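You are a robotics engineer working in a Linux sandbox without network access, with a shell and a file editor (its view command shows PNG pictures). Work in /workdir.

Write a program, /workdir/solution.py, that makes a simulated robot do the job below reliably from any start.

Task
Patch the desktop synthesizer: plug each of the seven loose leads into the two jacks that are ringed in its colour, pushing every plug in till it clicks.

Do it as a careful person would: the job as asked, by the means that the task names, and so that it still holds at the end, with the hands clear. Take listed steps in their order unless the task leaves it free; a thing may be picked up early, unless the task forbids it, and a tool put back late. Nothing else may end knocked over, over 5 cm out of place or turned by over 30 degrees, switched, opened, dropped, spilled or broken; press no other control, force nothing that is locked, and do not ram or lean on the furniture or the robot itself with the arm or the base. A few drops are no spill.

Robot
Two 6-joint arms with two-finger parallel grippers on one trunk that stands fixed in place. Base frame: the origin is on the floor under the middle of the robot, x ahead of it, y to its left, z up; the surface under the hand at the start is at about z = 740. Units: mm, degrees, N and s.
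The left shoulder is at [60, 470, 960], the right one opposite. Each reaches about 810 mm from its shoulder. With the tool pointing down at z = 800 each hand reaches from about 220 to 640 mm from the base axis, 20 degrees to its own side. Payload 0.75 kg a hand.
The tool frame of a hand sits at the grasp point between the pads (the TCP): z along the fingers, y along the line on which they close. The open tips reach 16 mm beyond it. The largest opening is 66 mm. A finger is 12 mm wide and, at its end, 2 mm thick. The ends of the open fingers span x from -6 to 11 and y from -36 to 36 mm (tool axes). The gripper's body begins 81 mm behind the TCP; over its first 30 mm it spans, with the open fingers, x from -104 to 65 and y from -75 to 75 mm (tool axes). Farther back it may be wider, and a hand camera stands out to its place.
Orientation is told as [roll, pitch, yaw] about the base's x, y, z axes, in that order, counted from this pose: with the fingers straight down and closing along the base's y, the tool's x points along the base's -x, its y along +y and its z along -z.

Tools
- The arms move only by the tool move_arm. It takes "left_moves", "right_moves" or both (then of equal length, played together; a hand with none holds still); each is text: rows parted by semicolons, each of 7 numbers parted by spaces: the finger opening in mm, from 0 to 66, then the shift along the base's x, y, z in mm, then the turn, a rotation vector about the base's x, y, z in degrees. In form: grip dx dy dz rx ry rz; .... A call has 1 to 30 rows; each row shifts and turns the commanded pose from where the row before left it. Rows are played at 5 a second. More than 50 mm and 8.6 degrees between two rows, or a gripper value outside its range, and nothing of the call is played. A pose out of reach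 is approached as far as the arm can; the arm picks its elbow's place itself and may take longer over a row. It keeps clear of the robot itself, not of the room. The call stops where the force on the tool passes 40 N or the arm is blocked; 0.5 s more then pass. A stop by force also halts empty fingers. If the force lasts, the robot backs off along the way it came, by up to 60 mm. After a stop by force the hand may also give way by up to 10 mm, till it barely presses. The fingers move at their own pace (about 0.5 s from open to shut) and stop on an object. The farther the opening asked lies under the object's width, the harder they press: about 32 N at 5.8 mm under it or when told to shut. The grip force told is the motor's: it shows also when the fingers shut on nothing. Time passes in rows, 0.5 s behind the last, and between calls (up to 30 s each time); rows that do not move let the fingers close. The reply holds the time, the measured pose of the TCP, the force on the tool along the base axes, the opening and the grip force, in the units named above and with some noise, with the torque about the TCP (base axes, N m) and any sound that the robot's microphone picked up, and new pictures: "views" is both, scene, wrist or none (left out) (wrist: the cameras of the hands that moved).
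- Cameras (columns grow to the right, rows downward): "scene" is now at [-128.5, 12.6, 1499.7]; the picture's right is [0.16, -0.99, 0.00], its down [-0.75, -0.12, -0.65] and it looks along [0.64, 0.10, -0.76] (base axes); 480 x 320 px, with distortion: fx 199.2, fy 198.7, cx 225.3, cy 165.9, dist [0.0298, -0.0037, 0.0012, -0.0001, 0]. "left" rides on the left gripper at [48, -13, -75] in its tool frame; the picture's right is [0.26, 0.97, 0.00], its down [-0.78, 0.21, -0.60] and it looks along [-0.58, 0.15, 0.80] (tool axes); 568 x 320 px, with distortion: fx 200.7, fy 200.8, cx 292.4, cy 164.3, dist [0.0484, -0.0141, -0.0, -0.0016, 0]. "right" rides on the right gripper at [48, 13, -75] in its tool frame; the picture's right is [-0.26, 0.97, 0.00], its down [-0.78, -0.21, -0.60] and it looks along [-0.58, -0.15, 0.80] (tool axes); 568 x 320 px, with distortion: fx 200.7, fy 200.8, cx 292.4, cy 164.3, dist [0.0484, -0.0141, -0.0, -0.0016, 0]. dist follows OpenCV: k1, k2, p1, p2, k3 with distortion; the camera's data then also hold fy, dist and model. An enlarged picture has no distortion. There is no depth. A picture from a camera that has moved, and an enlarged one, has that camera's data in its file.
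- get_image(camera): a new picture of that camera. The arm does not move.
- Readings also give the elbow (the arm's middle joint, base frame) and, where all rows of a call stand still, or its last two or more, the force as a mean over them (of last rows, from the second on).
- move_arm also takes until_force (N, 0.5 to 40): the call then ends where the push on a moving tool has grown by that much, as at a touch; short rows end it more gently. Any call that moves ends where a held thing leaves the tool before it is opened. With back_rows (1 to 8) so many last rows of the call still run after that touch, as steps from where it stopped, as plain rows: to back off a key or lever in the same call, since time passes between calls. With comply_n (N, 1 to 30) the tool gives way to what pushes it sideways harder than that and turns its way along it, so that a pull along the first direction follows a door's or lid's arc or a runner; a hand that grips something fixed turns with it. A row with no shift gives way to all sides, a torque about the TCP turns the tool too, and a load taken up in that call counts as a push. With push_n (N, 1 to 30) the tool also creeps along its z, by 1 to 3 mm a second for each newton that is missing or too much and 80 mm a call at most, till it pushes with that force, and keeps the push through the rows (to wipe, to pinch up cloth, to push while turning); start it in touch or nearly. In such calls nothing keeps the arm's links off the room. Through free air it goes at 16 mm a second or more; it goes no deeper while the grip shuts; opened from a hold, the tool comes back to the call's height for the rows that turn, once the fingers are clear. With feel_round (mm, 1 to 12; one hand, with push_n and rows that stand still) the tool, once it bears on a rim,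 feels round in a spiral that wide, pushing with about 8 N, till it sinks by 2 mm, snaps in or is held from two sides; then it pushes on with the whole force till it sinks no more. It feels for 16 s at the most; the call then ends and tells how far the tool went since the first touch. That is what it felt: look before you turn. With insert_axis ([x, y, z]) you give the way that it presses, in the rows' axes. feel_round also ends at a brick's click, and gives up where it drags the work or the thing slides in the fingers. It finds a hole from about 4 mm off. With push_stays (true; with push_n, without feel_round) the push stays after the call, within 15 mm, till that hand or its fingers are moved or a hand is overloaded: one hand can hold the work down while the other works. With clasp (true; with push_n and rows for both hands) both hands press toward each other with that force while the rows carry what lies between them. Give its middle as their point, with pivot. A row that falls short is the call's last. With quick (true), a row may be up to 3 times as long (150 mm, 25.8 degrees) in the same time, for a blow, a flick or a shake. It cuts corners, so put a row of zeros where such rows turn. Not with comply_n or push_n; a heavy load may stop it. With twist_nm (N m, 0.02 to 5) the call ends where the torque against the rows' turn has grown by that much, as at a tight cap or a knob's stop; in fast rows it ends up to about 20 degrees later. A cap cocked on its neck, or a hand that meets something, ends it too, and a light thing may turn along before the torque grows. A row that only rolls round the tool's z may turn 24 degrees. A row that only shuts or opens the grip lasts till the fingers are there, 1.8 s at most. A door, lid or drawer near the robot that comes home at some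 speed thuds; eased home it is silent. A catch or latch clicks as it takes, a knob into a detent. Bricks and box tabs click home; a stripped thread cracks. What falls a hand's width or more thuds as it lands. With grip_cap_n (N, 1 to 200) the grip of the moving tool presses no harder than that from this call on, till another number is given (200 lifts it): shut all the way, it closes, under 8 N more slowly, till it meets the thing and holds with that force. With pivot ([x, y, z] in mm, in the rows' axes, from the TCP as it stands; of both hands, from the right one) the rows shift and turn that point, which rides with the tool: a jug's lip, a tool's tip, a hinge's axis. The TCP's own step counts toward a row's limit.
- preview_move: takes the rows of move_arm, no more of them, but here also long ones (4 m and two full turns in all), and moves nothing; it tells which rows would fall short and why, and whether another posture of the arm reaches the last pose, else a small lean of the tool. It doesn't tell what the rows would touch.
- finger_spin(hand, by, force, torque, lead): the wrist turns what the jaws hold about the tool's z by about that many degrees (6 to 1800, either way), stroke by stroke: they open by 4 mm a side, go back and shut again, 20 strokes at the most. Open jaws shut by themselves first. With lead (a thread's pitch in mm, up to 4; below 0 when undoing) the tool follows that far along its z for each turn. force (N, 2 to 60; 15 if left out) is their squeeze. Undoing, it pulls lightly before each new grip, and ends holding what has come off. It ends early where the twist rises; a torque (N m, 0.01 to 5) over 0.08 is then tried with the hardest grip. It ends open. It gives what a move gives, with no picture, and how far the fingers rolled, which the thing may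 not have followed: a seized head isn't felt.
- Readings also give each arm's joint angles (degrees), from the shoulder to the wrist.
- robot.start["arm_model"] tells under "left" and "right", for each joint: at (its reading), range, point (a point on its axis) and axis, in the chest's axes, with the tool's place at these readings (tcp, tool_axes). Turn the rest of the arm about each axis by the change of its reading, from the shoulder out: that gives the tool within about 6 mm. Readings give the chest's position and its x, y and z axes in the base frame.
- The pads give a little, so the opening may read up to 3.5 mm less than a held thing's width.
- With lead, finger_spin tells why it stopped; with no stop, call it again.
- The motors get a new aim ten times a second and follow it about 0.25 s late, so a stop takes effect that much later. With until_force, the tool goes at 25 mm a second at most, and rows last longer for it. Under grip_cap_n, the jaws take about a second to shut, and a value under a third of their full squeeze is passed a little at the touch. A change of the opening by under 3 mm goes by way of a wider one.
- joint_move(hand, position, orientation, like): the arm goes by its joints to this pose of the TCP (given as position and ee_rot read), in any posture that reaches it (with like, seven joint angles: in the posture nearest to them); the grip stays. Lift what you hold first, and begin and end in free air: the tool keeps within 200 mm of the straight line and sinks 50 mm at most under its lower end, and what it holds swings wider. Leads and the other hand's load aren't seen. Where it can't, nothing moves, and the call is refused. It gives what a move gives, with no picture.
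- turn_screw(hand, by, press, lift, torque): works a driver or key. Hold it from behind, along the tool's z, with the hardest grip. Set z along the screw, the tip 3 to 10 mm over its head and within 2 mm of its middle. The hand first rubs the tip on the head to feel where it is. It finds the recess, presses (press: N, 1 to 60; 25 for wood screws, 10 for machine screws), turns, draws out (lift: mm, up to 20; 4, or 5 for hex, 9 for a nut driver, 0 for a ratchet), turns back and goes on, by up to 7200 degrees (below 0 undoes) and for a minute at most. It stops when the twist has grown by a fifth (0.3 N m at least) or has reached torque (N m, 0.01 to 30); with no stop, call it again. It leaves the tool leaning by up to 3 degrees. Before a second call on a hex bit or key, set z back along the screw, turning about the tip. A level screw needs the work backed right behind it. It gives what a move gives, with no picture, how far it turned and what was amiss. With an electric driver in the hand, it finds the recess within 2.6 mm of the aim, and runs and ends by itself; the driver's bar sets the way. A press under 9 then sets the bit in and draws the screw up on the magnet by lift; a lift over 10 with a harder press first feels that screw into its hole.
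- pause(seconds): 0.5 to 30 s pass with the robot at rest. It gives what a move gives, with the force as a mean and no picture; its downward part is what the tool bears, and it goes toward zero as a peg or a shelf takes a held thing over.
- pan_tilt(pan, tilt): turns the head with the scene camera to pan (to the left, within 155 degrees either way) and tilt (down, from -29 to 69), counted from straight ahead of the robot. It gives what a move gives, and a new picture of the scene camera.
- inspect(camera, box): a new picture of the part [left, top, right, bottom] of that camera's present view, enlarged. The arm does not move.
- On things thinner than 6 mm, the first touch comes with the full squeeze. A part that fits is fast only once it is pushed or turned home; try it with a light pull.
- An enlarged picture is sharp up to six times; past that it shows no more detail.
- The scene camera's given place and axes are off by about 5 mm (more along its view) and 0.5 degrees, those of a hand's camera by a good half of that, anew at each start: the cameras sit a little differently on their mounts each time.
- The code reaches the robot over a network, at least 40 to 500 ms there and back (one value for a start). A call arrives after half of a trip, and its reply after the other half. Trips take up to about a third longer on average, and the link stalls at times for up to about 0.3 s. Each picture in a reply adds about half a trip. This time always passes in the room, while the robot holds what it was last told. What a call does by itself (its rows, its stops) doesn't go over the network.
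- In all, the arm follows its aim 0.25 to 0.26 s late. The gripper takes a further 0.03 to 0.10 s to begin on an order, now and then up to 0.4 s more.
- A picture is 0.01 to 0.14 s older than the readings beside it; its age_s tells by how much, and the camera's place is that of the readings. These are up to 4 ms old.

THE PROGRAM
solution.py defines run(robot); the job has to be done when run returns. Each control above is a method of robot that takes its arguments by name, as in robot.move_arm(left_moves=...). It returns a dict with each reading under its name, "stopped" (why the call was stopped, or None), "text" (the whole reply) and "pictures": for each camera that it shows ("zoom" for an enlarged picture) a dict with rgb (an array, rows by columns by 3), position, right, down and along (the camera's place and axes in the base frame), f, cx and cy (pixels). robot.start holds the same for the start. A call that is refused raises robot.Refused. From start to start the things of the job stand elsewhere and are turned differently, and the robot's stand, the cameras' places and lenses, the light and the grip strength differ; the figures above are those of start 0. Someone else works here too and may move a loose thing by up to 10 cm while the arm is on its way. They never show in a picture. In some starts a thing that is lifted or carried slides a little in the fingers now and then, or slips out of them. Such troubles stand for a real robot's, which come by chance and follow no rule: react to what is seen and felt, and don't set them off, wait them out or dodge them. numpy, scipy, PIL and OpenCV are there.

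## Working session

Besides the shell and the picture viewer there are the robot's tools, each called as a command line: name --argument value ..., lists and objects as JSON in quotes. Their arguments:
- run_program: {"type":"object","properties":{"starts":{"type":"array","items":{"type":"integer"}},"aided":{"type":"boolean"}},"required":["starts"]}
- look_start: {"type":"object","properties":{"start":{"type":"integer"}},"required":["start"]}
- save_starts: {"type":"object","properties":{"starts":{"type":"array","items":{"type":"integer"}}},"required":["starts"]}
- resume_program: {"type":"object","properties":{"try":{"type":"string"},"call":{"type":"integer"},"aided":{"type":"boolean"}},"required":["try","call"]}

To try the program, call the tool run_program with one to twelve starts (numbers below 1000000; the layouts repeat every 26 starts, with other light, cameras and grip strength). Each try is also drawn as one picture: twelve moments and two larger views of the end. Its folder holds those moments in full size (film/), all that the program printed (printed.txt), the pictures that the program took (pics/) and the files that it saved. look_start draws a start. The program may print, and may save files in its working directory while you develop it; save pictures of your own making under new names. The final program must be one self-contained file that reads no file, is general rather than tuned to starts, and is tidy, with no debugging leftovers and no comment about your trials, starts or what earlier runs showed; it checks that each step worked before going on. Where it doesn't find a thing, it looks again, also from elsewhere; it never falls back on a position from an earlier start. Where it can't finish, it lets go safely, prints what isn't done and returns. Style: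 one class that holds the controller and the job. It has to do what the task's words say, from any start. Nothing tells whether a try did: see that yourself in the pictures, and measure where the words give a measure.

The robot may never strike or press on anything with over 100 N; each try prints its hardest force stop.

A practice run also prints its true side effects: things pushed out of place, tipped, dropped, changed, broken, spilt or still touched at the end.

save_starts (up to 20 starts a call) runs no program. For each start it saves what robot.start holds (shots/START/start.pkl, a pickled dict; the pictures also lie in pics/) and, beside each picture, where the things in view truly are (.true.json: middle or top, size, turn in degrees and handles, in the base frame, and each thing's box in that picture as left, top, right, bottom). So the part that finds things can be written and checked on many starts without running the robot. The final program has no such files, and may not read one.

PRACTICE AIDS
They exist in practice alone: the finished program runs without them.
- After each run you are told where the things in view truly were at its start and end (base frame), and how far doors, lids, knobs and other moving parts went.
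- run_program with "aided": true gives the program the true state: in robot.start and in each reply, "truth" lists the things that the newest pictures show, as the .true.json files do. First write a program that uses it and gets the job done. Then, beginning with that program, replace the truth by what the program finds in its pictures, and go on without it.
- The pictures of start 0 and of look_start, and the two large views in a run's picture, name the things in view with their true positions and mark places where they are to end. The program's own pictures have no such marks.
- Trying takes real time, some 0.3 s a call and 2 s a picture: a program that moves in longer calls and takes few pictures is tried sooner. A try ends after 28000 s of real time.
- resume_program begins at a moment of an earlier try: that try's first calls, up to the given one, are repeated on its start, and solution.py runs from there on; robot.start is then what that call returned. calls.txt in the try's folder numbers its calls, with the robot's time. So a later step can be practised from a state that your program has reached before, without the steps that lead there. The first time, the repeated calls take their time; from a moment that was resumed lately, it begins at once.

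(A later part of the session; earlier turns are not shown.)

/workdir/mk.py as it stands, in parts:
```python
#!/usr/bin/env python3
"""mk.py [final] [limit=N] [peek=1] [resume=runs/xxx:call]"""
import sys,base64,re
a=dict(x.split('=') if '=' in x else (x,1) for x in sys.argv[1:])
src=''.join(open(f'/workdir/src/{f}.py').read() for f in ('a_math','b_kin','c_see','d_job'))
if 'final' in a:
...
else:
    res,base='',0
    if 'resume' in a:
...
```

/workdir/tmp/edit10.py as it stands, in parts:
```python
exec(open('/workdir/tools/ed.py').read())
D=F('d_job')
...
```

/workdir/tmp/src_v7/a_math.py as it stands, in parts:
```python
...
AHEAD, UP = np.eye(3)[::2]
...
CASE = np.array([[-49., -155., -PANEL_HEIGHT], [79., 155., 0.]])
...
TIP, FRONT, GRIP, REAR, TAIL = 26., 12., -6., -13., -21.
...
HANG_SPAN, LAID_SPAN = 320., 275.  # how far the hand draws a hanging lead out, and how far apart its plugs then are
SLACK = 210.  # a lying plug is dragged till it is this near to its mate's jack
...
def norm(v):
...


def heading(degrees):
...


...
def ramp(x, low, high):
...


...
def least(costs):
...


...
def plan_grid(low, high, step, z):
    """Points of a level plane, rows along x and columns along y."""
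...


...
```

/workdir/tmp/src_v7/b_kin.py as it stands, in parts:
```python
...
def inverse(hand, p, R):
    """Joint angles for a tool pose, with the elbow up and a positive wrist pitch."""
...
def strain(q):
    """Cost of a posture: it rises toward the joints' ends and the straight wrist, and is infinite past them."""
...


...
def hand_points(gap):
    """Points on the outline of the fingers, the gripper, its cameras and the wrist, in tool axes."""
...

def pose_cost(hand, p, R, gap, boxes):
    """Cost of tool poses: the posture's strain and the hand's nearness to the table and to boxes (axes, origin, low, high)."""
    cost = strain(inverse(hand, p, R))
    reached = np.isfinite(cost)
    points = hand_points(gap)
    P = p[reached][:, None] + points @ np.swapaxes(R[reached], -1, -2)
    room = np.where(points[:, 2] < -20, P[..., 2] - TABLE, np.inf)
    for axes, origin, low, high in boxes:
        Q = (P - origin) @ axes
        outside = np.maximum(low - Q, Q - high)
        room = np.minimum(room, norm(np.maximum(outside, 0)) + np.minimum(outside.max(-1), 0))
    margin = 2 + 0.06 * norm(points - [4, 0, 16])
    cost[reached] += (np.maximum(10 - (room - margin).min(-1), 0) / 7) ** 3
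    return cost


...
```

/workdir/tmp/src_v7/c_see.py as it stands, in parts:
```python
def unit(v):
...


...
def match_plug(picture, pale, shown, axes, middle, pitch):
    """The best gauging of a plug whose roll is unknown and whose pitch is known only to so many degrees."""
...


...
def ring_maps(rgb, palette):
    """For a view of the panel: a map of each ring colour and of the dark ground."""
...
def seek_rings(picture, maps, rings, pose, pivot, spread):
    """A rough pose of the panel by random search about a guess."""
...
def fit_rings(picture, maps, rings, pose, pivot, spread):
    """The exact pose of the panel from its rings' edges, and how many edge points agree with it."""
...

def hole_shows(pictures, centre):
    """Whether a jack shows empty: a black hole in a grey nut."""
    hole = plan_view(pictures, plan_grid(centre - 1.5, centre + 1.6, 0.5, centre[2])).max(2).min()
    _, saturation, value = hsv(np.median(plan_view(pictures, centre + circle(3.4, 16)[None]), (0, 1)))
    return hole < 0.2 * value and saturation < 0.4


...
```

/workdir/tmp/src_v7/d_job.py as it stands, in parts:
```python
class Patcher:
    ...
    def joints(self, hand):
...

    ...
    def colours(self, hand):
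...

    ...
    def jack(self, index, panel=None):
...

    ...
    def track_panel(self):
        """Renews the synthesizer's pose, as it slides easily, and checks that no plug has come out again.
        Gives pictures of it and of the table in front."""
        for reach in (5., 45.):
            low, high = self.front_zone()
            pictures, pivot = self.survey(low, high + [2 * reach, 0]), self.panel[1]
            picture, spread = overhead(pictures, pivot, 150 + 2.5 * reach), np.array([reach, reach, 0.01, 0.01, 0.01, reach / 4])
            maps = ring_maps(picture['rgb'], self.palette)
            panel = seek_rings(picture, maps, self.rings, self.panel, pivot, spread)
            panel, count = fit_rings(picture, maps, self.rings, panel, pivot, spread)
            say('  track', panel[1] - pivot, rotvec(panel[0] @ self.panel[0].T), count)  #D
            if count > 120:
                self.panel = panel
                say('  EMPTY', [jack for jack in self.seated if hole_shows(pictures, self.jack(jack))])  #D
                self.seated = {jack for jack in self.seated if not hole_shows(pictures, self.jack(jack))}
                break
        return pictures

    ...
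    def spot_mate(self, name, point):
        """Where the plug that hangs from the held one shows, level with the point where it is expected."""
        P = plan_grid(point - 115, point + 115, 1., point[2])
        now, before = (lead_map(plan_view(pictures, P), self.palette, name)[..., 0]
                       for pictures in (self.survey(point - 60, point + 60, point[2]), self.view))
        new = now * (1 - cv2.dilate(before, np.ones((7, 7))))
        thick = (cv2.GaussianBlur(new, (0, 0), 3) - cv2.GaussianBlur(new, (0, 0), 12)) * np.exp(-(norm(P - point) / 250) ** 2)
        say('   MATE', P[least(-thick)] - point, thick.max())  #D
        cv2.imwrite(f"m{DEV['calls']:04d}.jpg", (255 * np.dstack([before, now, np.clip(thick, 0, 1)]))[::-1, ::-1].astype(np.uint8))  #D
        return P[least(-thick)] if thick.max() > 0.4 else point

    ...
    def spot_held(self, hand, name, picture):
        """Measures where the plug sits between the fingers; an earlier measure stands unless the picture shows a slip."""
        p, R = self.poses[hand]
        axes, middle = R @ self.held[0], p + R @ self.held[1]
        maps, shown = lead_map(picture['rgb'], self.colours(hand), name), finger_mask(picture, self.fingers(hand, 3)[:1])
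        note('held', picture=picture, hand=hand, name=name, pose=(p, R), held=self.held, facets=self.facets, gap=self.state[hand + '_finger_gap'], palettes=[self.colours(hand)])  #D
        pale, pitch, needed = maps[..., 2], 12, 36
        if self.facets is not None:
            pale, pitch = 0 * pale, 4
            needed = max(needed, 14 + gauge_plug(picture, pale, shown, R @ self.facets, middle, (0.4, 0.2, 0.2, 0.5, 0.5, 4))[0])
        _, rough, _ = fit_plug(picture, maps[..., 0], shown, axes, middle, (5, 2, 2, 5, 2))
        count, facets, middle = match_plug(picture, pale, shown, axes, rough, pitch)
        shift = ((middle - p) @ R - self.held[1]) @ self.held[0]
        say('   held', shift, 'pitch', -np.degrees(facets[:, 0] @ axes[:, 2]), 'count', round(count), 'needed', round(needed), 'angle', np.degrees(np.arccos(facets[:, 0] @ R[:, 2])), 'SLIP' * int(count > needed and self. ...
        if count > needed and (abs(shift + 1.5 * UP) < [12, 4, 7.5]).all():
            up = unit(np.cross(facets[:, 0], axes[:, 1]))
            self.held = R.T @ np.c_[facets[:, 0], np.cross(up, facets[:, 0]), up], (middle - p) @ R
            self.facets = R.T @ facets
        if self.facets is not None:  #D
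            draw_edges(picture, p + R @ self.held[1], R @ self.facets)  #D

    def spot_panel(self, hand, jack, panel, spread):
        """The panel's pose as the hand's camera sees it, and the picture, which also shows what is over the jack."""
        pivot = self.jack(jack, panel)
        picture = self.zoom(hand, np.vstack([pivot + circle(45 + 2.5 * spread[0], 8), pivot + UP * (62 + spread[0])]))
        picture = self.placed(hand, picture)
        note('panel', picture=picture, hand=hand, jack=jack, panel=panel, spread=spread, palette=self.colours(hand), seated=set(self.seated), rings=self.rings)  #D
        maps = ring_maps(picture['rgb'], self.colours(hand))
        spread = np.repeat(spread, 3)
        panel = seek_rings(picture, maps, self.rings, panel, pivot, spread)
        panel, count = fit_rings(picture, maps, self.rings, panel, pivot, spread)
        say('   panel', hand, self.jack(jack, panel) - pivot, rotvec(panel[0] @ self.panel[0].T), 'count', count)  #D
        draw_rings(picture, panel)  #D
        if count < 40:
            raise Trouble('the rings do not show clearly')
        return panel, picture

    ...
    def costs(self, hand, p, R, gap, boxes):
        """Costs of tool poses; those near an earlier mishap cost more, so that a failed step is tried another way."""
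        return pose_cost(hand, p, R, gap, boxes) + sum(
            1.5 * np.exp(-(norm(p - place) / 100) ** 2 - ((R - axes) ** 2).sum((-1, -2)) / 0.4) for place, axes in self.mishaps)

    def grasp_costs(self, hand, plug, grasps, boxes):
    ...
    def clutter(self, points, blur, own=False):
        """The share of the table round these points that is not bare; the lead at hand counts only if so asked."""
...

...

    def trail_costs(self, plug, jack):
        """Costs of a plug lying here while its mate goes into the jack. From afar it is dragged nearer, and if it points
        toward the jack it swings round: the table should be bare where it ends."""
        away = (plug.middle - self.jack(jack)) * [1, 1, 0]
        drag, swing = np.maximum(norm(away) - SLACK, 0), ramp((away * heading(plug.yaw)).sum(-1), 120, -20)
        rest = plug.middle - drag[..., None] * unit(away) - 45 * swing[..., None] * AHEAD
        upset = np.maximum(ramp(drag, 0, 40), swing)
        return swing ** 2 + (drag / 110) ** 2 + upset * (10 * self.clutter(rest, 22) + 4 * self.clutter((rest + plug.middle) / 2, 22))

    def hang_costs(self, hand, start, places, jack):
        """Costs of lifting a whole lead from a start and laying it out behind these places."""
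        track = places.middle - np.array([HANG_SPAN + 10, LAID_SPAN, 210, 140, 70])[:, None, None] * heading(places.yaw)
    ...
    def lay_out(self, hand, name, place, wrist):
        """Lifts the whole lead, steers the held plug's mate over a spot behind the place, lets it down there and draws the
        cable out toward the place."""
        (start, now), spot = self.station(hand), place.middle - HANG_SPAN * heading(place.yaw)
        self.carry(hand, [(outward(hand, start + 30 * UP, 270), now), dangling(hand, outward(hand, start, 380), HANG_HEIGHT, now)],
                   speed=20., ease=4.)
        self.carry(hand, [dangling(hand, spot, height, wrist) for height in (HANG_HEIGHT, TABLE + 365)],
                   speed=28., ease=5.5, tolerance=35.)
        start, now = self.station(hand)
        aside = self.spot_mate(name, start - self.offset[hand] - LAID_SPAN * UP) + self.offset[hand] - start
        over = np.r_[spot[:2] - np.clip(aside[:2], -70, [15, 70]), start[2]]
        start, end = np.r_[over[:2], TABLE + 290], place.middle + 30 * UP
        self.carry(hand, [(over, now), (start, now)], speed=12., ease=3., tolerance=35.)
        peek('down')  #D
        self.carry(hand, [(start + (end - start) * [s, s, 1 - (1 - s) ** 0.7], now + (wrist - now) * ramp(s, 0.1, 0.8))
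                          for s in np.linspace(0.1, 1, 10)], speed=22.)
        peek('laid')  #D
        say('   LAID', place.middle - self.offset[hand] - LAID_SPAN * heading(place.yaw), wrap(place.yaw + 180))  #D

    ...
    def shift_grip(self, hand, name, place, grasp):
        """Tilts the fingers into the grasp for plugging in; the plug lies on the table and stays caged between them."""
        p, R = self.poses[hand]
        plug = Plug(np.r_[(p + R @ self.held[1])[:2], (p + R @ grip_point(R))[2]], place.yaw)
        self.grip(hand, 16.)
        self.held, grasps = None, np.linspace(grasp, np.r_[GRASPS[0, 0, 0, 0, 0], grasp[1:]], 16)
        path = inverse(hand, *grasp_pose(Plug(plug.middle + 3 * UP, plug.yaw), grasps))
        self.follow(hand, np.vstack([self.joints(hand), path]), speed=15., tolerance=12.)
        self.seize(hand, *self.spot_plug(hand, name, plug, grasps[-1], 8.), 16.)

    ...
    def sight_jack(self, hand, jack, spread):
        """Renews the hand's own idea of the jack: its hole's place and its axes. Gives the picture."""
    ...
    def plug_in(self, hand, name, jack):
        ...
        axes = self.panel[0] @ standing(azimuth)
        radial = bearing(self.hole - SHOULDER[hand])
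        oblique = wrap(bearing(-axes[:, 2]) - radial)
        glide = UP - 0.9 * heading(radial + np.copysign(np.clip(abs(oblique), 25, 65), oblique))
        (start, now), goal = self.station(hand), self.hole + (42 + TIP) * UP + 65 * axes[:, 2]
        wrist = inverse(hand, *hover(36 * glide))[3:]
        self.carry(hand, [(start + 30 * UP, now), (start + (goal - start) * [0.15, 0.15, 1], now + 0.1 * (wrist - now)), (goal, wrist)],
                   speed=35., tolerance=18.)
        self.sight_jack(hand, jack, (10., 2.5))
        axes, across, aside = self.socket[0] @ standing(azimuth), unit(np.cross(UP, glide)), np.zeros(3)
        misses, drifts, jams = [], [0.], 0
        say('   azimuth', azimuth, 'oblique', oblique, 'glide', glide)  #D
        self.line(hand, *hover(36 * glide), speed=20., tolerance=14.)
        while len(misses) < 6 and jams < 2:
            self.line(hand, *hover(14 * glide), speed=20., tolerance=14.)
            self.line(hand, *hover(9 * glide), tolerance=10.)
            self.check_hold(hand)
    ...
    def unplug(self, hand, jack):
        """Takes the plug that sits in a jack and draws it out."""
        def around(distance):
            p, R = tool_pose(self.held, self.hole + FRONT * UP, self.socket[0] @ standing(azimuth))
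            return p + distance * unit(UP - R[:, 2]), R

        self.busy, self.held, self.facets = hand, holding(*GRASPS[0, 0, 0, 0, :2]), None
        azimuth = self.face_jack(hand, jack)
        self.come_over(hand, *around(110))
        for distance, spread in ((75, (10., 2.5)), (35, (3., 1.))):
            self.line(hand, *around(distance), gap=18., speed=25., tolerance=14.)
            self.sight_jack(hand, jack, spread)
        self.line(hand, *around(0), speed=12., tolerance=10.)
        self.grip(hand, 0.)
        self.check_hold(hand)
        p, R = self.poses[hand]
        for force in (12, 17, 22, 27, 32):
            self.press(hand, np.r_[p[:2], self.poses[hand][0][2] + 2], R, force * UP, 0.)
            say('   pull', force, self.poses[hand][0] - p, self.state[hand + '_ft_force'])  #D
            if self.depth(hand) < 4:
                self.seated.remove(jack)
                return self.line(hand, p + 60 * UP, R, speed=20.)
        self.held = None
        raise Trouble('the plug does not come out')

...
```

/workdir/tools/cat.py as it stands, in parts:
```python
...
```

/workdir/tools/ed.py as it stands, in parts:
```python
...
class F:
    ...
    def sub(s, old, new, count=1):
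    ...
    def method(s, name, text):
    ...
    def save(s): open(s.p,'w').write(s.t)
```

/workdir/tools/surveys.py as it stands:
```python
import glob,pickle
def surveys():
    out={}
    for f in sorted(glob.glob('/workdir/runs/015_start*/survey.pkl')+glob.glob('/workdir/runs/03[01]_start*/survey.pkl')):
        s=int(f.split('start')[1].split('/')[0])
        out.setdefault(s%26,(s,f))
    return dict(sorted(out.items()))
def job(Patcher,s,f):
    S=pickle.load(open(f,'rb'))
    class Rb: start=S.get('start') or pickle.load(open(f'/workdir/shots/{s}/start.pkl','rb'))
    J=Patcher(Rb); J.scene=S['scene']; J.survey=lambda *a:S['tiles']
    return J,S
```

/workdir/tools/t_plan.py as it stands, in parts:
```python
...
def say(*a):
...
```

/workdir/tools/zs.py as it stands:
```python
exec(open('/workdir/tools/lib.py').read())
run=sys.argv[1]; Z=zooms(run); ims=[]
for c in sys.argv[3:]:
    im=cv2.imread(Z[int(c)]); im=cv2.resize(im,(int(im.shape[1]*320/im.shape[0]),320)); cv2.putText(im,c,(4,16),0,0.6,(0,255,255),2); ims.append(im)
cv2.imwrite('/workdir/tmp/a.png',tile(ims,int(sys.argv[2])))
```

View /workdir/tmp/a.png

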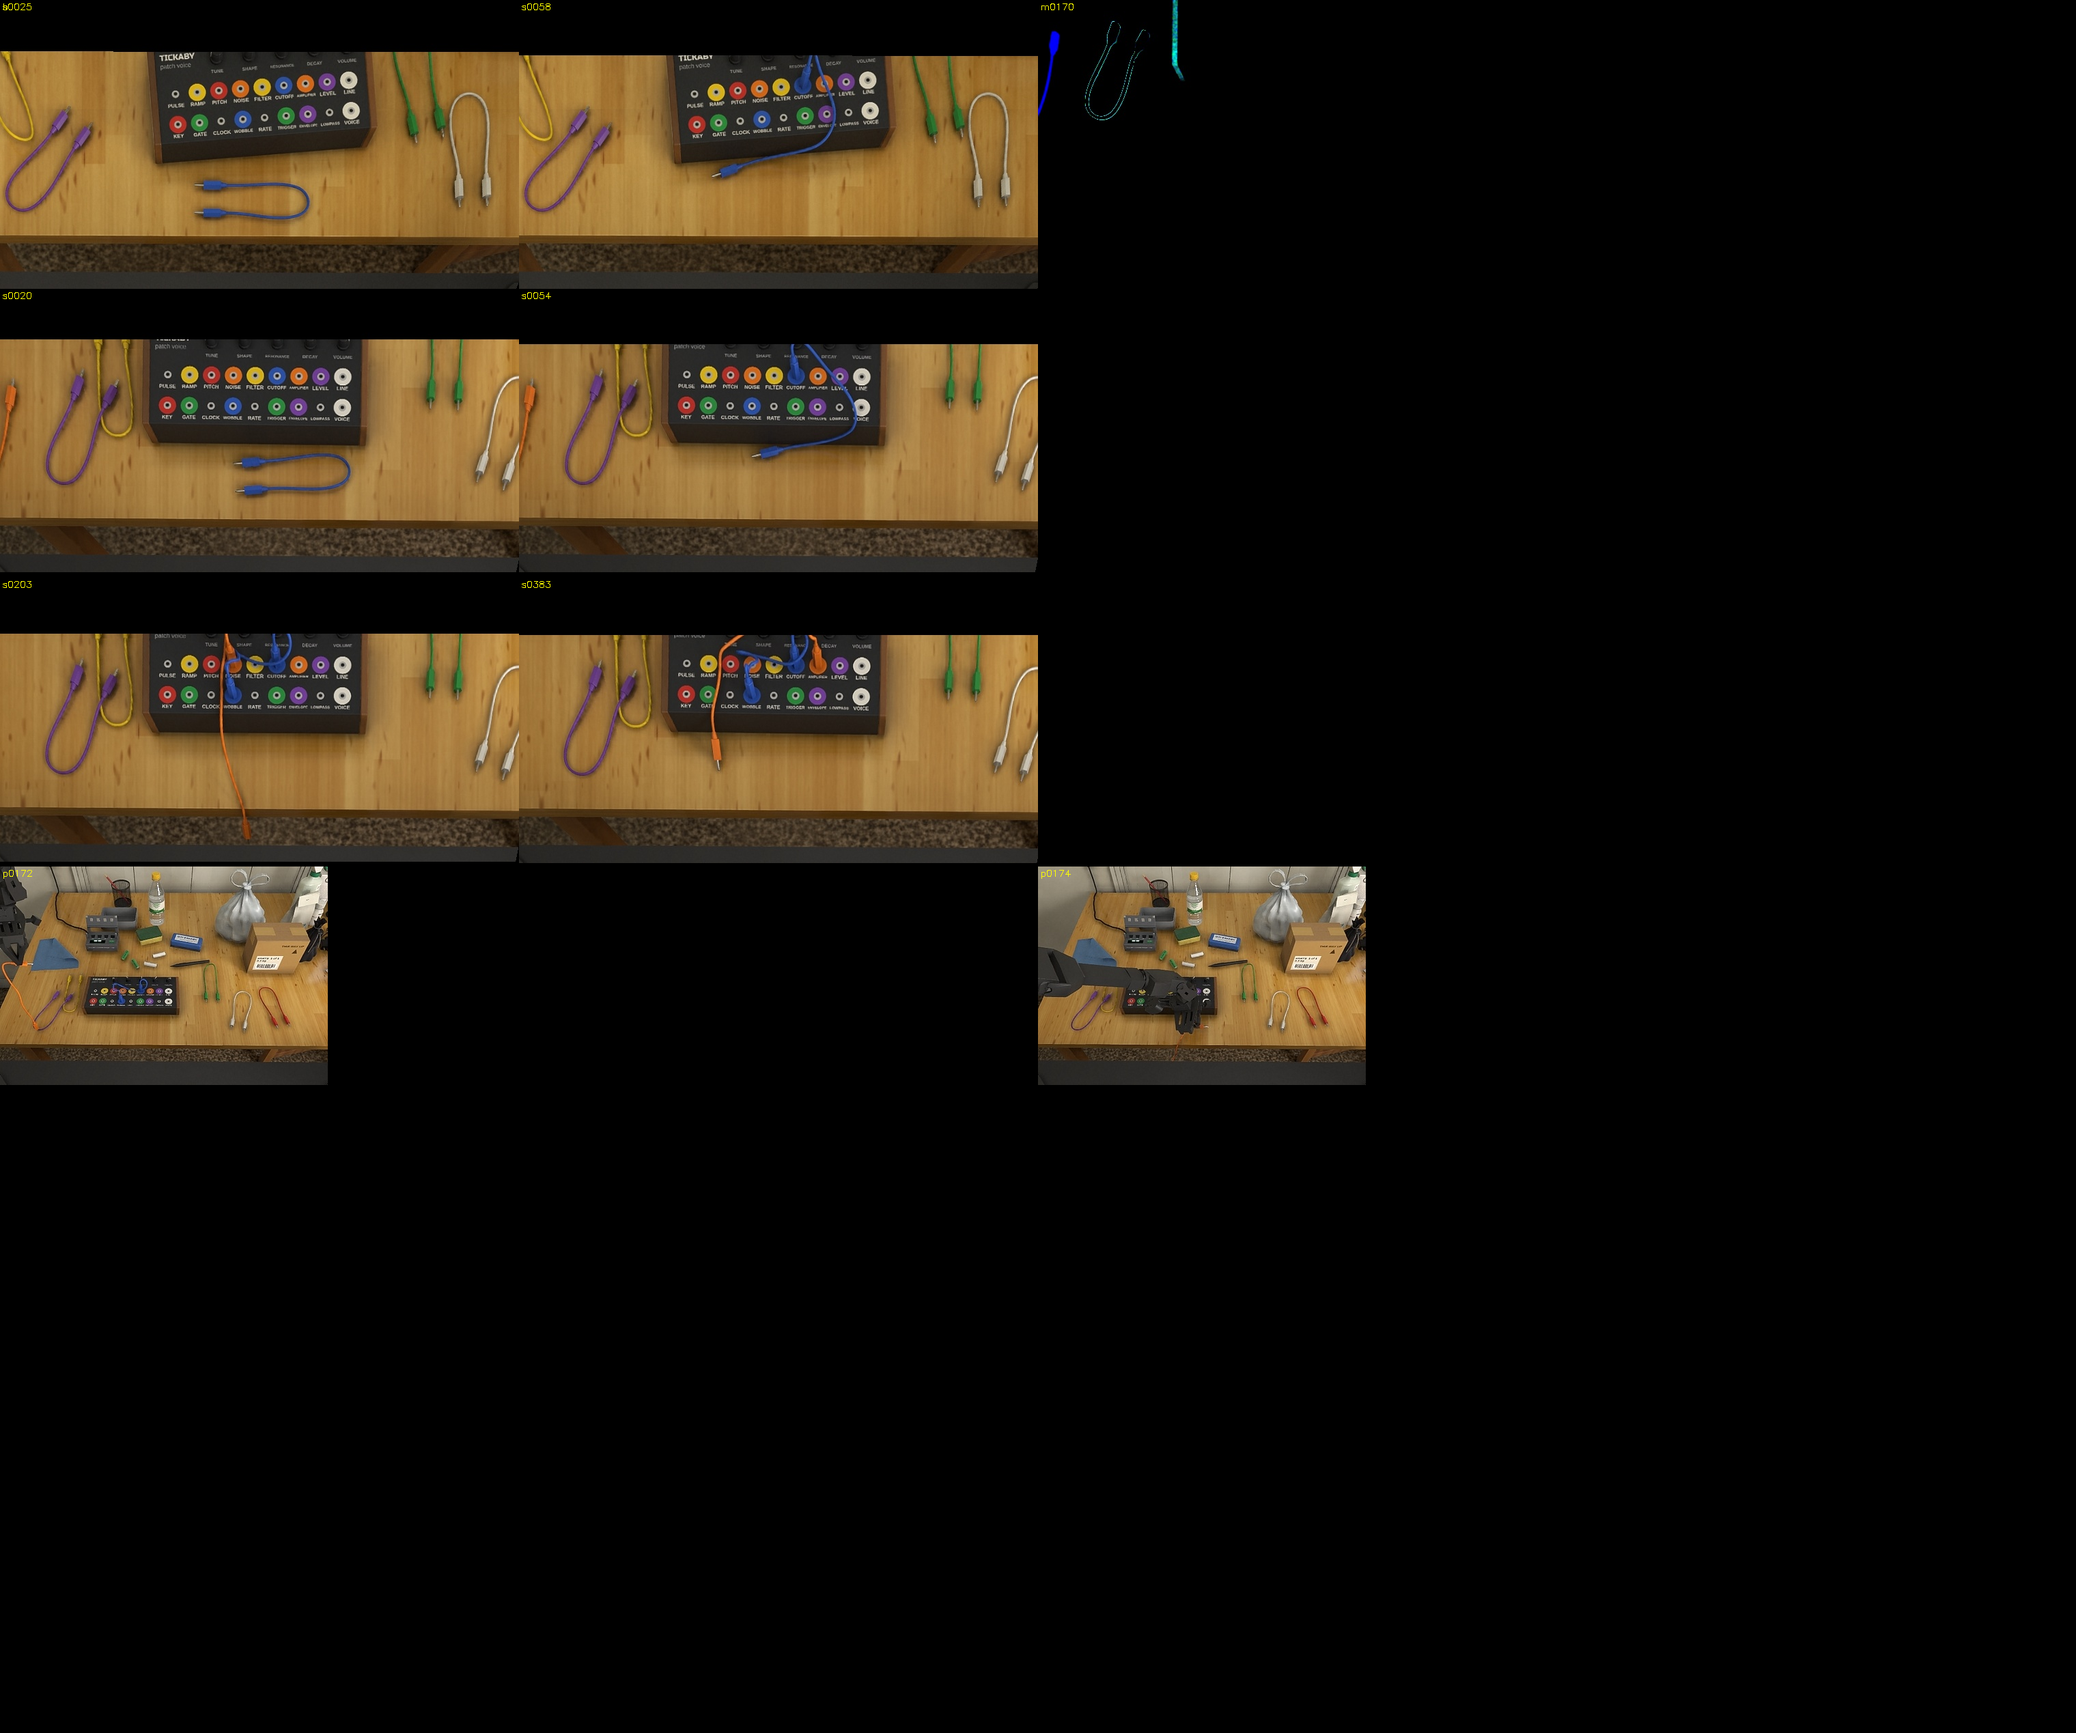

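```bash
cd /workdir && python3 tools/zs.py 036_start88 2 170 && python3 tools/cat.py tmp/c.png 2 1.0 tmp/a.png runs/036_start88/p0172.jpg; awk '$1>=166 && $1<=174' runs/036_start88/out.txt | cut -c1-150; grep -h "MATE" runs/036_*/out.txt | sed 's/.*\[//; s/\].*//' | awk '{printf "(%d,%d) ", $1, $2}'
```

```text
 166     miss [0.8 1.5 4.1] [   9.8   25.7  123.5  -40.4   25.6 -125.7] [-2.7, 3.6, 19.0]
 167    gap 10.2
 168     miss [-0.5 -0.8  0.2] [   1.2   -1.4   64.7   -0.2   99.8 -149.8] [-8.5, 1.2, -8.3]
 169     miss [-0.4 -1.2  0.2] [ -26.9  -11.6   91.6    0.1  100.1 -145.9] [-0.3, -0.1, 1.2]
 170    MATE [ 57. -85.   0.] 0.07
 171     miss [ 0.1 -0.1  0.8] [ -26.7   -2.1   96.6    0.2  100.1 -145.9] [0.6, -1.3, 2.5]
 172   peek down
 173     miss [-1.5 -0.3 -1.5] [ -56.3   39.3   87.7  -12.7   41.2 -137.2] [-3.9, 7.2, 2.7]
 174   peek laid
 174    LAID [335.6 284.  743. ] 89.67
(-8,-92) (3,27) (-18,43) (48,12) (-33,-42) (-8,10) (-49,-50) (-6,3) (6,31) (11,34) (43,72) (21,-6) (-29,-68) (14,25) (0,35) (-25,-7) (-34,-31) (-19,-26) (-4,33) (-15,53) (7,114) (18,43) (-26,-14) (-22,-32) (18,38) (-7,42) (18,80) (-27,92) (-61,-18) (-45,-5) (-63,-20) (-8,45) (-11,21) (-3,53) (-75,-3) (-46,-3) (-46,-31) (53,-2) (57,-85) (-6,43) (6,-36) (-8,50) (-28,-47) (-14,61) (-26,-69) (-38,-51) (6,-6) (-23,54) (-10,-36) (27,8) (7,25) (-17,41) (-73,-8) (9,-5) (24,-6) (3,71) (-6,71) (-5,56) (39,-11) 
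```

View /workdir/tmp/c.png

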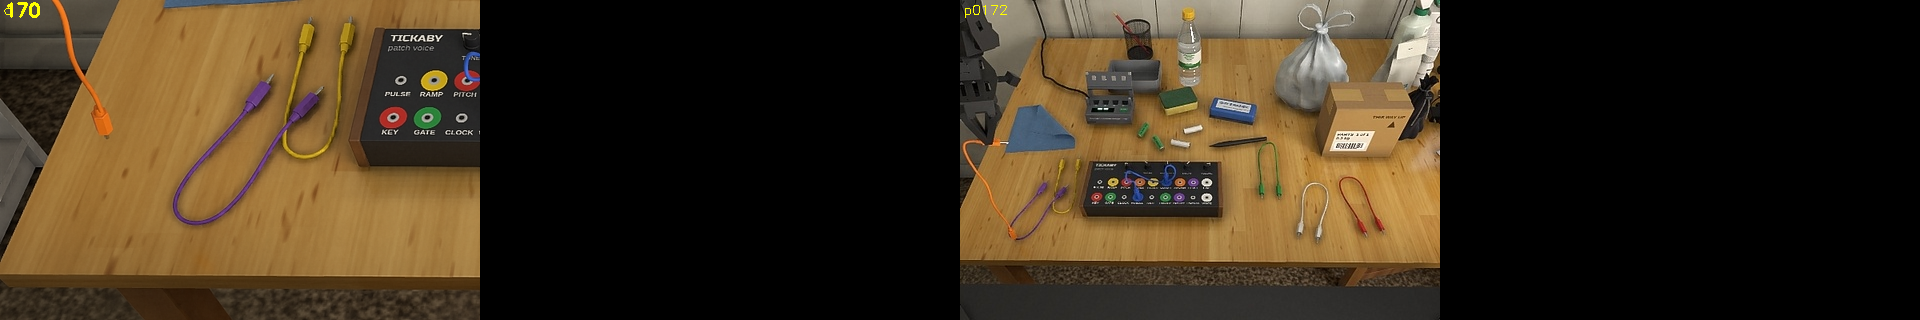

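```bash
cd /workdir && cat > tmp/ed8.py <<'EOF'
exec(open('/workdir/tools/ed.py').read())
C=F('c_see')
C.sub('''def hole_shows(''','''def locate_panel(picture, palette, rings, pose, pivot, spread):
    """The panel's pose and its count of edge points, from the better of a narrow and a wide search about a guess."""
    maps = ring_maps(picture['rgb'], palette)
    return max((fit_rings(picture, maps, rings, seek_rings(picture, maps, rings, pose, pivot, width * spread), pivot, spread)
                for width in (1, 2)), key=lambda fit: fit[1])


def hole_shows(''')
C.save()
B=F('b_kin')
B.sub('''def pose_cost(hand, p, R, gap, boxes):
    """Cost of tool poses: the posture's strain and the hand's nearness to the table and to boxes (axes, origin, low, high)."""
    cost = strain(inverse(hand, p, R))
    reached = np.isfinite(cost)
    points = hand_points(gap)
    P = p[reached][:, None] + points @ np.swapaxes(R[reached], -1, -2)
''','''def box_distance(P, axes, origin, low, high):
    """How far points lie outside a box; negative inside it."""
    Q = (P - origin) @ axes
    outside = np.maximum(low - Q, Q - high)
    return norm(np.maximum(outside, 0)) + np.minimum(outside.max(-1), 0)


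def crowding(p, R, gap, boxes):
    """Cost of the hand's nearness to the table and to boxes in a row of tool poses."""
    points = hand_points(gap)
    P = p[:, None] + points @ np.swapaxes(R, -1, -2)
''')
B.sub('''    for axes, origin, low, high in boxes:
        Q = (P - origin) @ axes
        outside = np.maximum(low - Q, Q - high)
        room = np.minimum(room, norm(np.maximum(outside, 0)) + np.minimum(outside.max(-1), 0))
    margin = 2 + 0.06 * norm(points - [4, 0, 16])
    cost[reached] += (np.maximum(10 - (room - margin).min(-1), 0) / 7) ** 3
    return cost
''','''    for box in boxes:
        room = np.minimum(room, box_distance(P, *box))
    margin = 2 + 0.06 * norm(points - [4, 0, 16])
    return (np.maximum(10 - (room - margin).min(-1), 0) / 7) ** 3
''')
B.save()
D=F('d_job')
D.sub('''            maps = ring_maps(picture['rgb'], self.palette)
            panel = seek_rings(picture, maps, self.rings, self.panel, pivot, spread)
            panel, count = fit_rings(picture, maps, self.rings, panel, pivot, spread)
''','''            panel, count = locate_panel(picture, self.palette, self.rings, self.panel, pivot, spread)
''')
D.sub('''        maps = ring_maps(picture['rgb'], self.colours(hand))
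        spread = np.repeat(spread, 3)
        panel = seek_rings(picture, maps, self.rings, panel, pivot, spread)
        panel, count = fit_rings(picture, maps, self.rings, panel, pivot, spread)
''','''        panel, count = locate_panel(picture, self.colours(hand), self.rings, panel, pivot, np.repeat(spread, 3))
''')
D.sub('''        self.sight_jack(hand, jack, (10., 2.5))''','''        self.sight_jack(hand, jack, (12., 3.))''')
D.sub('''((75, (10., 2.5)), (35, (3., 1.)))''','''((75, (12., 3.)), (35, (3., 1.)))''')
D.sub('''        return pose_cost(hand, p, R, gap, boxes) + sum(
            1.5 * np.exp(-(norm(p - place) / 100) ** 2 - ((R - axes) ** 2).sum((-1, -2)) / 0.4) for place, axes in self.mishaps)
''','''        costs = strain(inverse(hand, p + self.offset[hand], R))
        reached = np.isfinite(costs)
        costs[reached] += crowding(p[reached], R[reached], gap, boxes)
        return costs + sum(1.5 * np.exp(-(norm(p - place) / 100) ** 2 - ((R - axes) ** 2).sum((-1, -2)) / 0.4)
                           for place, axes in self.mishaps)
''')
D.sub('''        count, facets, middle = match_plug(picture, pale, shown, axes, rough, pitch)
        shift = ((middle - p) @ R - self.held[1]) @ self.held[0]
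''','''        count, facets, found = match_plug(picture, pale, shown, axes, rough, pitch)
        shift = (found - middle) @ axes
        slip = norm(np.cross(unit(middle - picture['position']), found - middle + FRONT * (facets - axes)[:, 0]))
''')
D.sub("""'SLIP' * int(count > needed and self.facets is not None))  #D
        if count > needed and (abs(shift + 1.5 * UP) < [12, 4, 7.5]).all():""","""'slip', slip, 'SLIP' * int(count > needed and self.facets is not None and slip > 2))  #D
        if count > needed and (self.facets is None or slip > 2) and (abs(shift + 1.5 * UP) < [12, 4, 7.5]).all():""")
D.sub('''np.cross(up, facets[:, 0]), up], (middle - p) @ R''','''np.cross(up, facets[:, 0]), up], (found - p) @ R''')
D.sub('''np.vstack([self.joints(hand), path]), speed=15., tolerance=12.)''','''np.vstack([self.joints(hand), path]), speed=15., tolerance=18.)''')
D.method('trail_costs','''    def trail_costs(self, plug, jack):
        """Costs of a plug lying here while its mate goes into the jack. From afar it is dragged nearer, and if it points
        toward the jack it swings round: the table should be bare where it ends. It also creeps toward the synthesizer, where
        the fingers need room."""
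        away = (plug.middle - self.jack(jack)) * [1, 1, 0]
        drag, swing = np.maximum(norm(away) - SLACK, 0), ramp((away * heading(plug.yaw)).sum(-1), 120, -20)
        rest = plug.middle - drag[..., None] * unit(away) - 45 * swing[..., None] * AHEAD
        upset, room = np.maximum(ramp(drag, 0, 40), swing), box_distance(rest - 20 * unit(away), *self.panel, *CASE)
        return (swing ** 2 + (drag / 110) ** 2 + 4 * ramp(room, 42, 18) ** 2
                + upset * (10 * self.clutter(rest, 22) + 4 * self.clutter((rest + plug.middle) / 2, 22)))
''')
D.sub('''        P = plan_grid(point - 115, point + 115, 1., point[2])''','''        P = plan_grid(point - 125, point + 125, 1., point[2])''')
D.sub('''        aside = self.spot_mate(name, start - self.offset[hand] - LAID_SPAN * UP) + self.offset[hand] - start
        over = np.r_[spot[:2] - np.clip(aside[:2], -70, [15, 70]), start[2]]''','''        arc = -50 * (self.poses[hand][1] @ self.held[0][:, 0]) * [1, 1, 0]
        aside = self.spot_mate(name, start - self.offset[hand] + arc - LAID_SPAN * UP) + self.offset[hand] - start
        over = np.r_[spot[:2] - np.clip(aside[:2], [-70, -90], [15, 90]), start[2]]''')
D.sub('''        say('   MATE', P[least(-thick)] - point, thick.max())  #D''','''        say('   MATE', P[least(-thick)] - point, thick.max())  #D''')
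D.save()
EOF
python3 tmp/ed8.py && grep -n "pose_cost" src/*.py tools/*.py | head; cat tools/t_plan.py; ./mk.py peek=1
```

```text
import sys,pickle,time
exec(open('/workdir/solution.py').read()); exec(open('/workdir/tools/surveys.py').read())
def say(*a):
    if 'seen' not in a[0] and 'track' not in a[0] and 'EMPTY' not in a[0] and 'panel' not in a[0]: print(*[round(float(x), 1) if isinstance(x, (float, np.floating)) else x for x in a])
def draw_plan(*a): pass
ALL=surveys()
for L in map(int,sys.argv[1:]):
    J,S=job(Patcher,*ALL[L]); J.read_panel()
    names=J.order(); print('=====',L,J.panel[1][:2],names)
    found={n:J.loose_plugs(S["tiles"],WORKSPACE,n) for n in names}
    gone=None
    for n in names:
        plugs=found[n]; print(n,len(plugs))
        J.read_ground(S["tiles"],n); own=J.ground[...,1]>J.ground[...,0]
        if gone is not None: J.ground[gone]=1
        for step in range(5):
            if not J.open_jacks(n) or not plugs: break
            t=time.time(); p=min(J.plans(n,plugs),key=lambda p:p.cost); show(p)
            if not np.isfinite(p.cost): break
            rest=[q for q in plugs if q is not p.plug]
            if p.hang: rest=[Plug(p.place.middle-LAID_SPAN*heading(p.place.yaw),wrap(p.place.yaw+180))]
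            if p.jack is None: plugs=rest+[p.place]
            else:
                J.seated.add(p.jack); plugs=rest
                if rest:
                    away=(rest[0].middle-J.jack(p.jack))*[1,1,0]; drag=max(norm(away)-SLACK,0)
                    if drag>15: plugs=[Plug(rest[0].middle-drag*unit(away),bearing(away))]
        if n!='white': gone=own if gone is None else gone|own
```

```bash
cd /workdir && OMP_NUM_THREADS=1 python3 tools/t_plan.py 7 10 13 19 2>&1 | sed 's/\.\([], ]\)/\1/g; s/  */ /g' | grep -v "^[a-z]* [0-9]$" | cut -c1-125
```

```text
===== 7 [ 448 -120] ['blue', 'orange', 'purple', 'yellow', 'white', 'red', 'green']
 PLAN 1.1 right (314,-53)@90 [ 40 180 0 0] jack 14 | pick 0.1 trail 0.8 seat [0.2 0.3]
 PLAN 1.6 right (355,-53)@90 [ 40 180 0 -12] jack 3 | pick 0.7 trail 0.0 seat [1 1.1]
 PLAN 2.5 left (437,319)@27 [ 40 180 0 0] jack 12 via (316,-105)@-100 [ 40 180 0 0] HANG | pick 0.0 travel 0.6 lay 0.0 turn 0
 PLAN 2.8 right (390,107)@112 [ 25 180 -12 -24] jack 15 via (337,22)@94 [ 25 180 0 0] | pick 1.5 travel 0.0 lay 0.0 turn 0.0 
 PLAN 8.0 left (423,137)@-32 [ 40 180 0 12] jack 6 via (337,-179)@-86 [ 40 180 0 0] HANG | pick 0.5 travel 1.0 lay 1.0 turn 1
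 PLAN 1.8 right (351,12)@113 [ 0 180 -12 -12] jack 16 via (327,-54)@94 [ 0 180 0 0] | pick 0.6 travel 0.0 lay 0.0 turn 0.1 ba
 PLAN 1.0 left (542,289)@20 [ 40 180 0 0] jack 10 | pick 0.0 trail 0.7 seat [0.3 0.4]
 PLAN 4.1 left (528,171)@72 [ 15 180 -12 0] jack None via (418,128)@50 [ 15 180 0 0] | pick 0.2 travel 0.0 lay 0.0 turn 0.0 b
 PLAN 1.0 right (418,128)@50 [ 40 180 0 0] jack 13 | pick 0.2 trail 0.0 seat [0.9 1.2]
 PLAN 2.9 right (350,-413)@-180 [-15 180 12 0] jack 17 via (334,-330)@124 [-15 180 0 0] | pick 1.6 travel 0.1 lay 0.0 turn 0.
 PLAN 2.6 right (371,-419)@-121 [ 0 180 0 0] jack 8 via (368,-377)@-86 [ 0 180 0 0] | pick 0.5 travel 0.0 lay 0.0 turn 0.0 ba
 PLAN 4.3 right (355,-570)@160 [ 0 180 -12 -12] jack 11 via (320,45)@94 [ 0 180 0 0] HANG | pick 1.0 travel 0.8 lay 0.0 turn 
 PLAN 1.1 right (341,-229)@-86 [ 40 180 0 0] jack 0 | pick 0.0 trail 0.0 seat [1.1 1.2]
 PLAN 4.5 right (451,-384)@-170 [-15 0 12 0] jack None via (327,-54)@94 [-15 0 0 0] HANG | pick 0.3 travel 0.4 lay 0.0 turn 0
 PLAN 1.3 right (327,-54)@94 [ 40 180 0 0] jack 5 | pick 0.1 trail 0.0 seat [1.2 1.4]
 PLAN 1.2 right (349,-328)@-86 [ 40 180 0 12] jack 1 | pick 0.2 trail 0.0 seat [1 1.1]
===== 10 [430 114] ['blue', 'orange', 'yellow', 'purple', 'white', 'red', 'green']
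 PLAN 1.5 left (312,122)@90 [ 40 180 0 0] jack 14 | pick 0.1 trail 1.1 seat [0.2 0.3]
 PLAN 4.3 left (352,126)@90 [ 35 180 -12 -12] jack 3 | pick 3.2 trail 0.0 seat [0.9 1.1]
 PLAN 2.5 left (446,474)@-10 [ 40 180 0 -12] jack 12 via (315,14)@-90 [ 40 180 0 0] HANG | pick 0.6 travel 0.1 lay 0.1 turn 0
 PLAN 0.8 left (315,289)@90 [ 40 180 0 0] jack 15 | pick 0.0 trail 0.0 seat [0.8 1 ]
 PLAN 1.8 left (537,309)@0 [ 40 180 0 -12] jack 10 | pick 1.6 trail 0.1 seat [0.1 0.3]
 PLAN 2.0 left (535,349)@0 [ 40 180 0 0] jack 13 | pick 0.7 trail 0.0 seat [1.3 1.7]
 PLAN 2.7 left (461,378)@-20 [ 15 180 -12 0] jack 16 via (330,-86)@-90 [ 15 180 0 0] HANG | pick 0.2 travel 0.0 lay 0.0 turn 
 PLAN 1.2 left (330,189)@90 [ 40 180 0 -12] jack 6 | pick 0.2 trail 0.0 seat [1 1.1]
 PLAN 2.0 right (342,-248)@160 [ 0 180 0 0] jack 17 via (315,14)@105 [ 0 180 0 0] HANG | pick 0.2 travel 0.2 lay 0.0 turn 0.0
 PLAN 3.4 right (397,-209)@-105 [ 0 180 12 0] jack 8 via (375,-161)@-75 [ 0 180 0 0] | pick 1.4 travel 0.1 lay 0.0 turn 0.0 b
 PLAN 9.7 right (363,-384)@-170 [-35 0 -12 12] jack None via (330,-61)@-90 [-35 0 0 0] HANG | pick 0.6 travel 0.1 lay 0.0 tur
 PLAN 2.5 left (330,214)@90 [ 15 180 0 0] jack 11 via (315,314)@90 [ 15 180 0 0] HANG | pick 0.0 travel 0.0 lay 0.0 turn 0.0 
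 PLAN 1.0 left (315,39)@-90 [ 40 180 0 0] jack 0 | pick 0.1 trail 0.0 seat [1 1.2]
 PLAN 6.9 right (457,-134)@-180 [-35 0 0 0] jack None via (330,-136)@-90 [-35 0 0 0] HANG | pick 0.0 travel 0.6 lay 0.0 turn 
 PLAN 1.6 left (330,-136)@-90 [ 40 180 0 0] jack 5 | pick 0.0 trail 0.6 seat [1 1.1]
 PLAN 1.9 left (330,139)@90 [ 35 180 -12 0] jack 1 | pick 0.6 trail 0.0 seat [1.1 1.3]
===== 13 [ 528 -110] ['blue', 'orange', 'purple', 'yellow', 'white', 'red', 'green']
 PLAN 1.4 right (387,-150)@100 [ 40 180 0 0] jack 14 | pick 0.2 trail 0.9 seat [0.2 0.4]
 PLAN 1.9 right (427,-141)@100 [ 40 180 0 -12] jack 3 | pick 0.8 trail 0.0 seat [1.1 1.2]
 PLAN 3.4 left (505,321)@20 [ 40 180 0 0] jack 12 via (398,-100)@-94 [ 40 180 0 0] HANG | pick 0.1 travel 0.7 lay 0.0 turn 0.
 PLAN 4.3 left (455,105)@117 [-15 0 0 0] jack None via (440,47)@86 [-15 0 0 0] | pick 1.5 travel 0.0 lay 0.0 turn inf bare 0.
 PLAN 1.9 right (440,47)@86 [ 40 180 0 0] jack 15 | pick 1.7 trail 0.0 seat [0.2 0.3]
 PLAN 6.4 left (502,124)@30 [ 35 180 0 0] jack None via (365,-147)@-94 [ 35 180 12 0] HANG | pick 0.0 travel 1.2 lay 0.3 turn
 PLAN 1.8 right (386,127)@86 [ 40 180 0 0] jack 16 via (394,-350)@-94 [ 40 180 0 0] HANG | pick 0.0 travel 0.7 lay 0.0 turn 0
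 PLAN 1.0 right (415,-76)@86 [ 40 180 0 0] jack 6 | pick 0.0 trail 0.0 seat [1 1.1]
 PLAN 0.6 left (614,256)@10 [ 40 180 0 0] jack 10 | pick 0.1 trail 0.2 seat [0.3 0.5]
 PLAN 5.6 left (611,181)@75 [-35 0 -12 24] jack None via (459,96)@70 [-35 0 0 0] | pick 1.3 travel 0.0 lay 0.0 turn inf bare 
 PLAN 1.0 right (459,96)@70 [ 40 180 0 0] jack 13 | pick 0.1 trail 0.0 seat [0.9 1.3]
 PLAN 3.2 right (520,-431)@170 [-15 0 0 0] jack None via (391,-199)@116 [-15 0 0 0] HANG | pick 0.1 travel 0.3 lay 0.0 turn 0
 PLAN 0.2 right (391,-199)@116 [ 40 180 0 0] jack 17 | pick 0.0 trail 0.0 seat [0.2 0.3]
 PLAN 3.6 right (509,-448)@-64 [ 40 180 0 0] jack 8 | pick 2.7 trail 0.0 seat [0.9 1.1]
 PLAN 6.2 right (559,-518)@-160 [-35 0 0 12] jack None via (409,-351)@-94 [-35 0 0 0] HANG | pick 0.2 travel 0.0 lay 0.0 turn
 PLAN 2.3 right (409,-351)@-94 [ 40 180 0 0] jack 0 | pick 0.0 trail 1.2 seat [1.1 1.3]
 PLAN 2.5 right (430,-77)@86 [ 40 180 0 -12] jack 11 | pick 0.5 trail 0.0 seat [2 2.3]
 PLAN 4.1 right (503,-343)@150 [-15 180 -12 -12] jack 5 via (387,-49)@100 [-15 180 0 0] HANG | pick 1.4 travel 0.1 lay 0.0 tu
 PLAN 1.7 right (437,-319)@-80 [ 40 180 0 24] jack 1 | pick 0.7 trail 0.0 seat [1.1 1.2]
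===== 19 [ 346 -116] ['blue', 'orange', 'purple', 'yellow', 'white', 'red', 'green']
 PLAN 11.7 right (246,-29)@100 [ 0 180 12 0] jack 14 via (296,-314)@87 [ 0 180 0 0] HANG | pick 2.3 travel 0.0 lay 0.0 turn 0
 PLAN 6.8 right (326,-353)@-101 [ 25 180 0 12] jack 3 via (267,-287)@117 [ 25 180 0 0] | pick 1.4 travel 0.2 lay 0.2 turn 0.2
 PLAN 3.1 left (396,284)@10 [ 40 180 0 0] jack 12 | pick 0.0 trail 2.7 seat [0.3 0.4]
 PLAN 8.8 left (390,122)@84 [ 15 180 0 -12] jack None via (378,108)@27 [ 15 180 0 0] | pick 1.2 travel 0.0 lay 0.0 turn 1.2 b
 PLAN 1.2 right (378,108)@27 [ 35 180 0 0] jack 15 | pick 0.8 trail 0.0 seat [0.2 0.4]
 PLAN 10.9 right (298,83)@-20 [ 0 0 12 -24] jack None via (296,-314)@87 [0 0 0 0] HANG | pick 2.5 travel 0.9 lay 0.0 turn 0.9
 PLAN 3.0 right (281,-588)@-93 [ 40 180 0 -12] jack 16 | pick 0.3 trail 2.5 seat [0.2 0.5]
 PLAN 1.0 right (296,-314)@87 [ 40 180 0 0] jack 6 | pick 0.0 trail 0.0 seat [1 1.3]
 PLAN 0.3 left (436,116)@10 [ 40 180 0 0] jack 10 | pick 0.0 trail 0.1 seat [0.2 0.4]
 PLAN 3.6 left (430,156)@10 [ 35 180 0 0] jack None via (364,133)@42 [ 35 180 0 0] | pick 0.0 travel 0.0 lay 0.0 turn 0.0 bar
 PLAN 1.8 right (364,133)@42 [ 40 180 0 0] jack 13 | pick 0.8 trail 0.0 seat [0.9 1.3]
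 PLAN 2.8 right (245,-386)@150 [ 40 180 0 -24] jack 17 | pick 0.7 trail 1.9 seat [0.2 0.4]
 PLAN 2.6 right (264,-349)@150 [ 35 180 -12 -24] jack 8 | pick 1.3 trail 0.0 seat [1 1.3]
 PLAN 21.2 right (315,-598)@-160 [ 0 0 12 12] jack None via (253,14)@-108 [ 0 0 -12 0] HANG | pick 2.7 travel 0.1 lay 3.4 tur
 PLAN 2.2 left (253,14)@-108 [ 35 180 -12 0] jack 0 | pick 0.8 trail 0.3 seat [1 1.1]
 PLAN 1.9 left (336,215)@89 [ 40 180 0 -24] jack 11 | pick 0.7 trail 0.0 seat [1.2 1.7]
 PLAN 12.0 right (376,-320)@-180 [ 15 180 12 0] jack 5 via (281,-313)@102 [ 15 180 0 0] HANG | pick 3.4 travel 0.1 lay 0.2 tu
 PLAN 4.2 right (330,-355)@-88 [ 35 180 12 24] jack 1 | pick 3.0 trail 0.0 seat [1 1.1]
```

```bash
cd /workdir && python3 - <<'EOF'
exec(open('/workdir/tools/ed.py').read())
D=F('d_job')
D.sub("box_distance(rest - 20 * unit(away), *self.panel, *CASE)","box_distance(rest, *self.panel, *CASE)")
D.sub("4 * ramp(room, 42, 18) ** 2","4 * ramp(room, 62, 38) ** 2")
D.save()
EOF
./mk.py peek=1; OMP_NUM_THREADS=1 python3 tools/t_plan.py 2 4 6 7 10 13 15 16 17 18 20 21 22 23 24 25 2>&1 | sed 's/\.\([], ]\)/\1/g; s/  */ /g' > tmp/plans.txt; grep -A2 "=====\|^blue" tmp/plans.txt | grep "=====\|jack 14\|jack 3 " | cut -c1-110; echo; grep PLAN tmp/plans.txt | awk '$2>7' | cut -c1-150 | wc -l
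```

```text
Still running in the background as job /tmp/bash_jobs.1000/f34169a598d8 (pid 11594).
```

```bash
cd /workdir; ps aux | grep t_plan | head -3; cat tools/surveys.py | head -30
```

```text
agent    11620  0.0  0.0   4320  2664 ?        S    05:01   0:00 grep t_plan
import glob,pickle
def surveys():
    out={}
    for f in sorted(glob.glob('/workdir/runs/015_start*/survey.pkl')+glob.glob('/workdir/runs/03[01]_start*/survey.pkl')):
        s=int(f.split('start')[1].split('/')[0])
        out.setdefault(s%26,(s,f))
    return dict(sorted(out.items()))
def job(Patcher,s,f):
    S=pickle.load(open(f,'rb'))
    class Rb: start=S.get('start') or pickle.load(open(f'/workdir/shots/{s}/start.pkl','rb'))
    J=Patcher(Rb); J.scene=S['scene']; J.survey=lambda *a:S['tiles']
    return J,S
```

```bash
cd /workdir && sleep 20; cat /tmp/bash_jobs.1000/f34169a598d8/stdout | head -60; ls /tmp/bash_jobs.1000/f34169a598d8/
```

```text
pid
stderr
stdout
waiter
```

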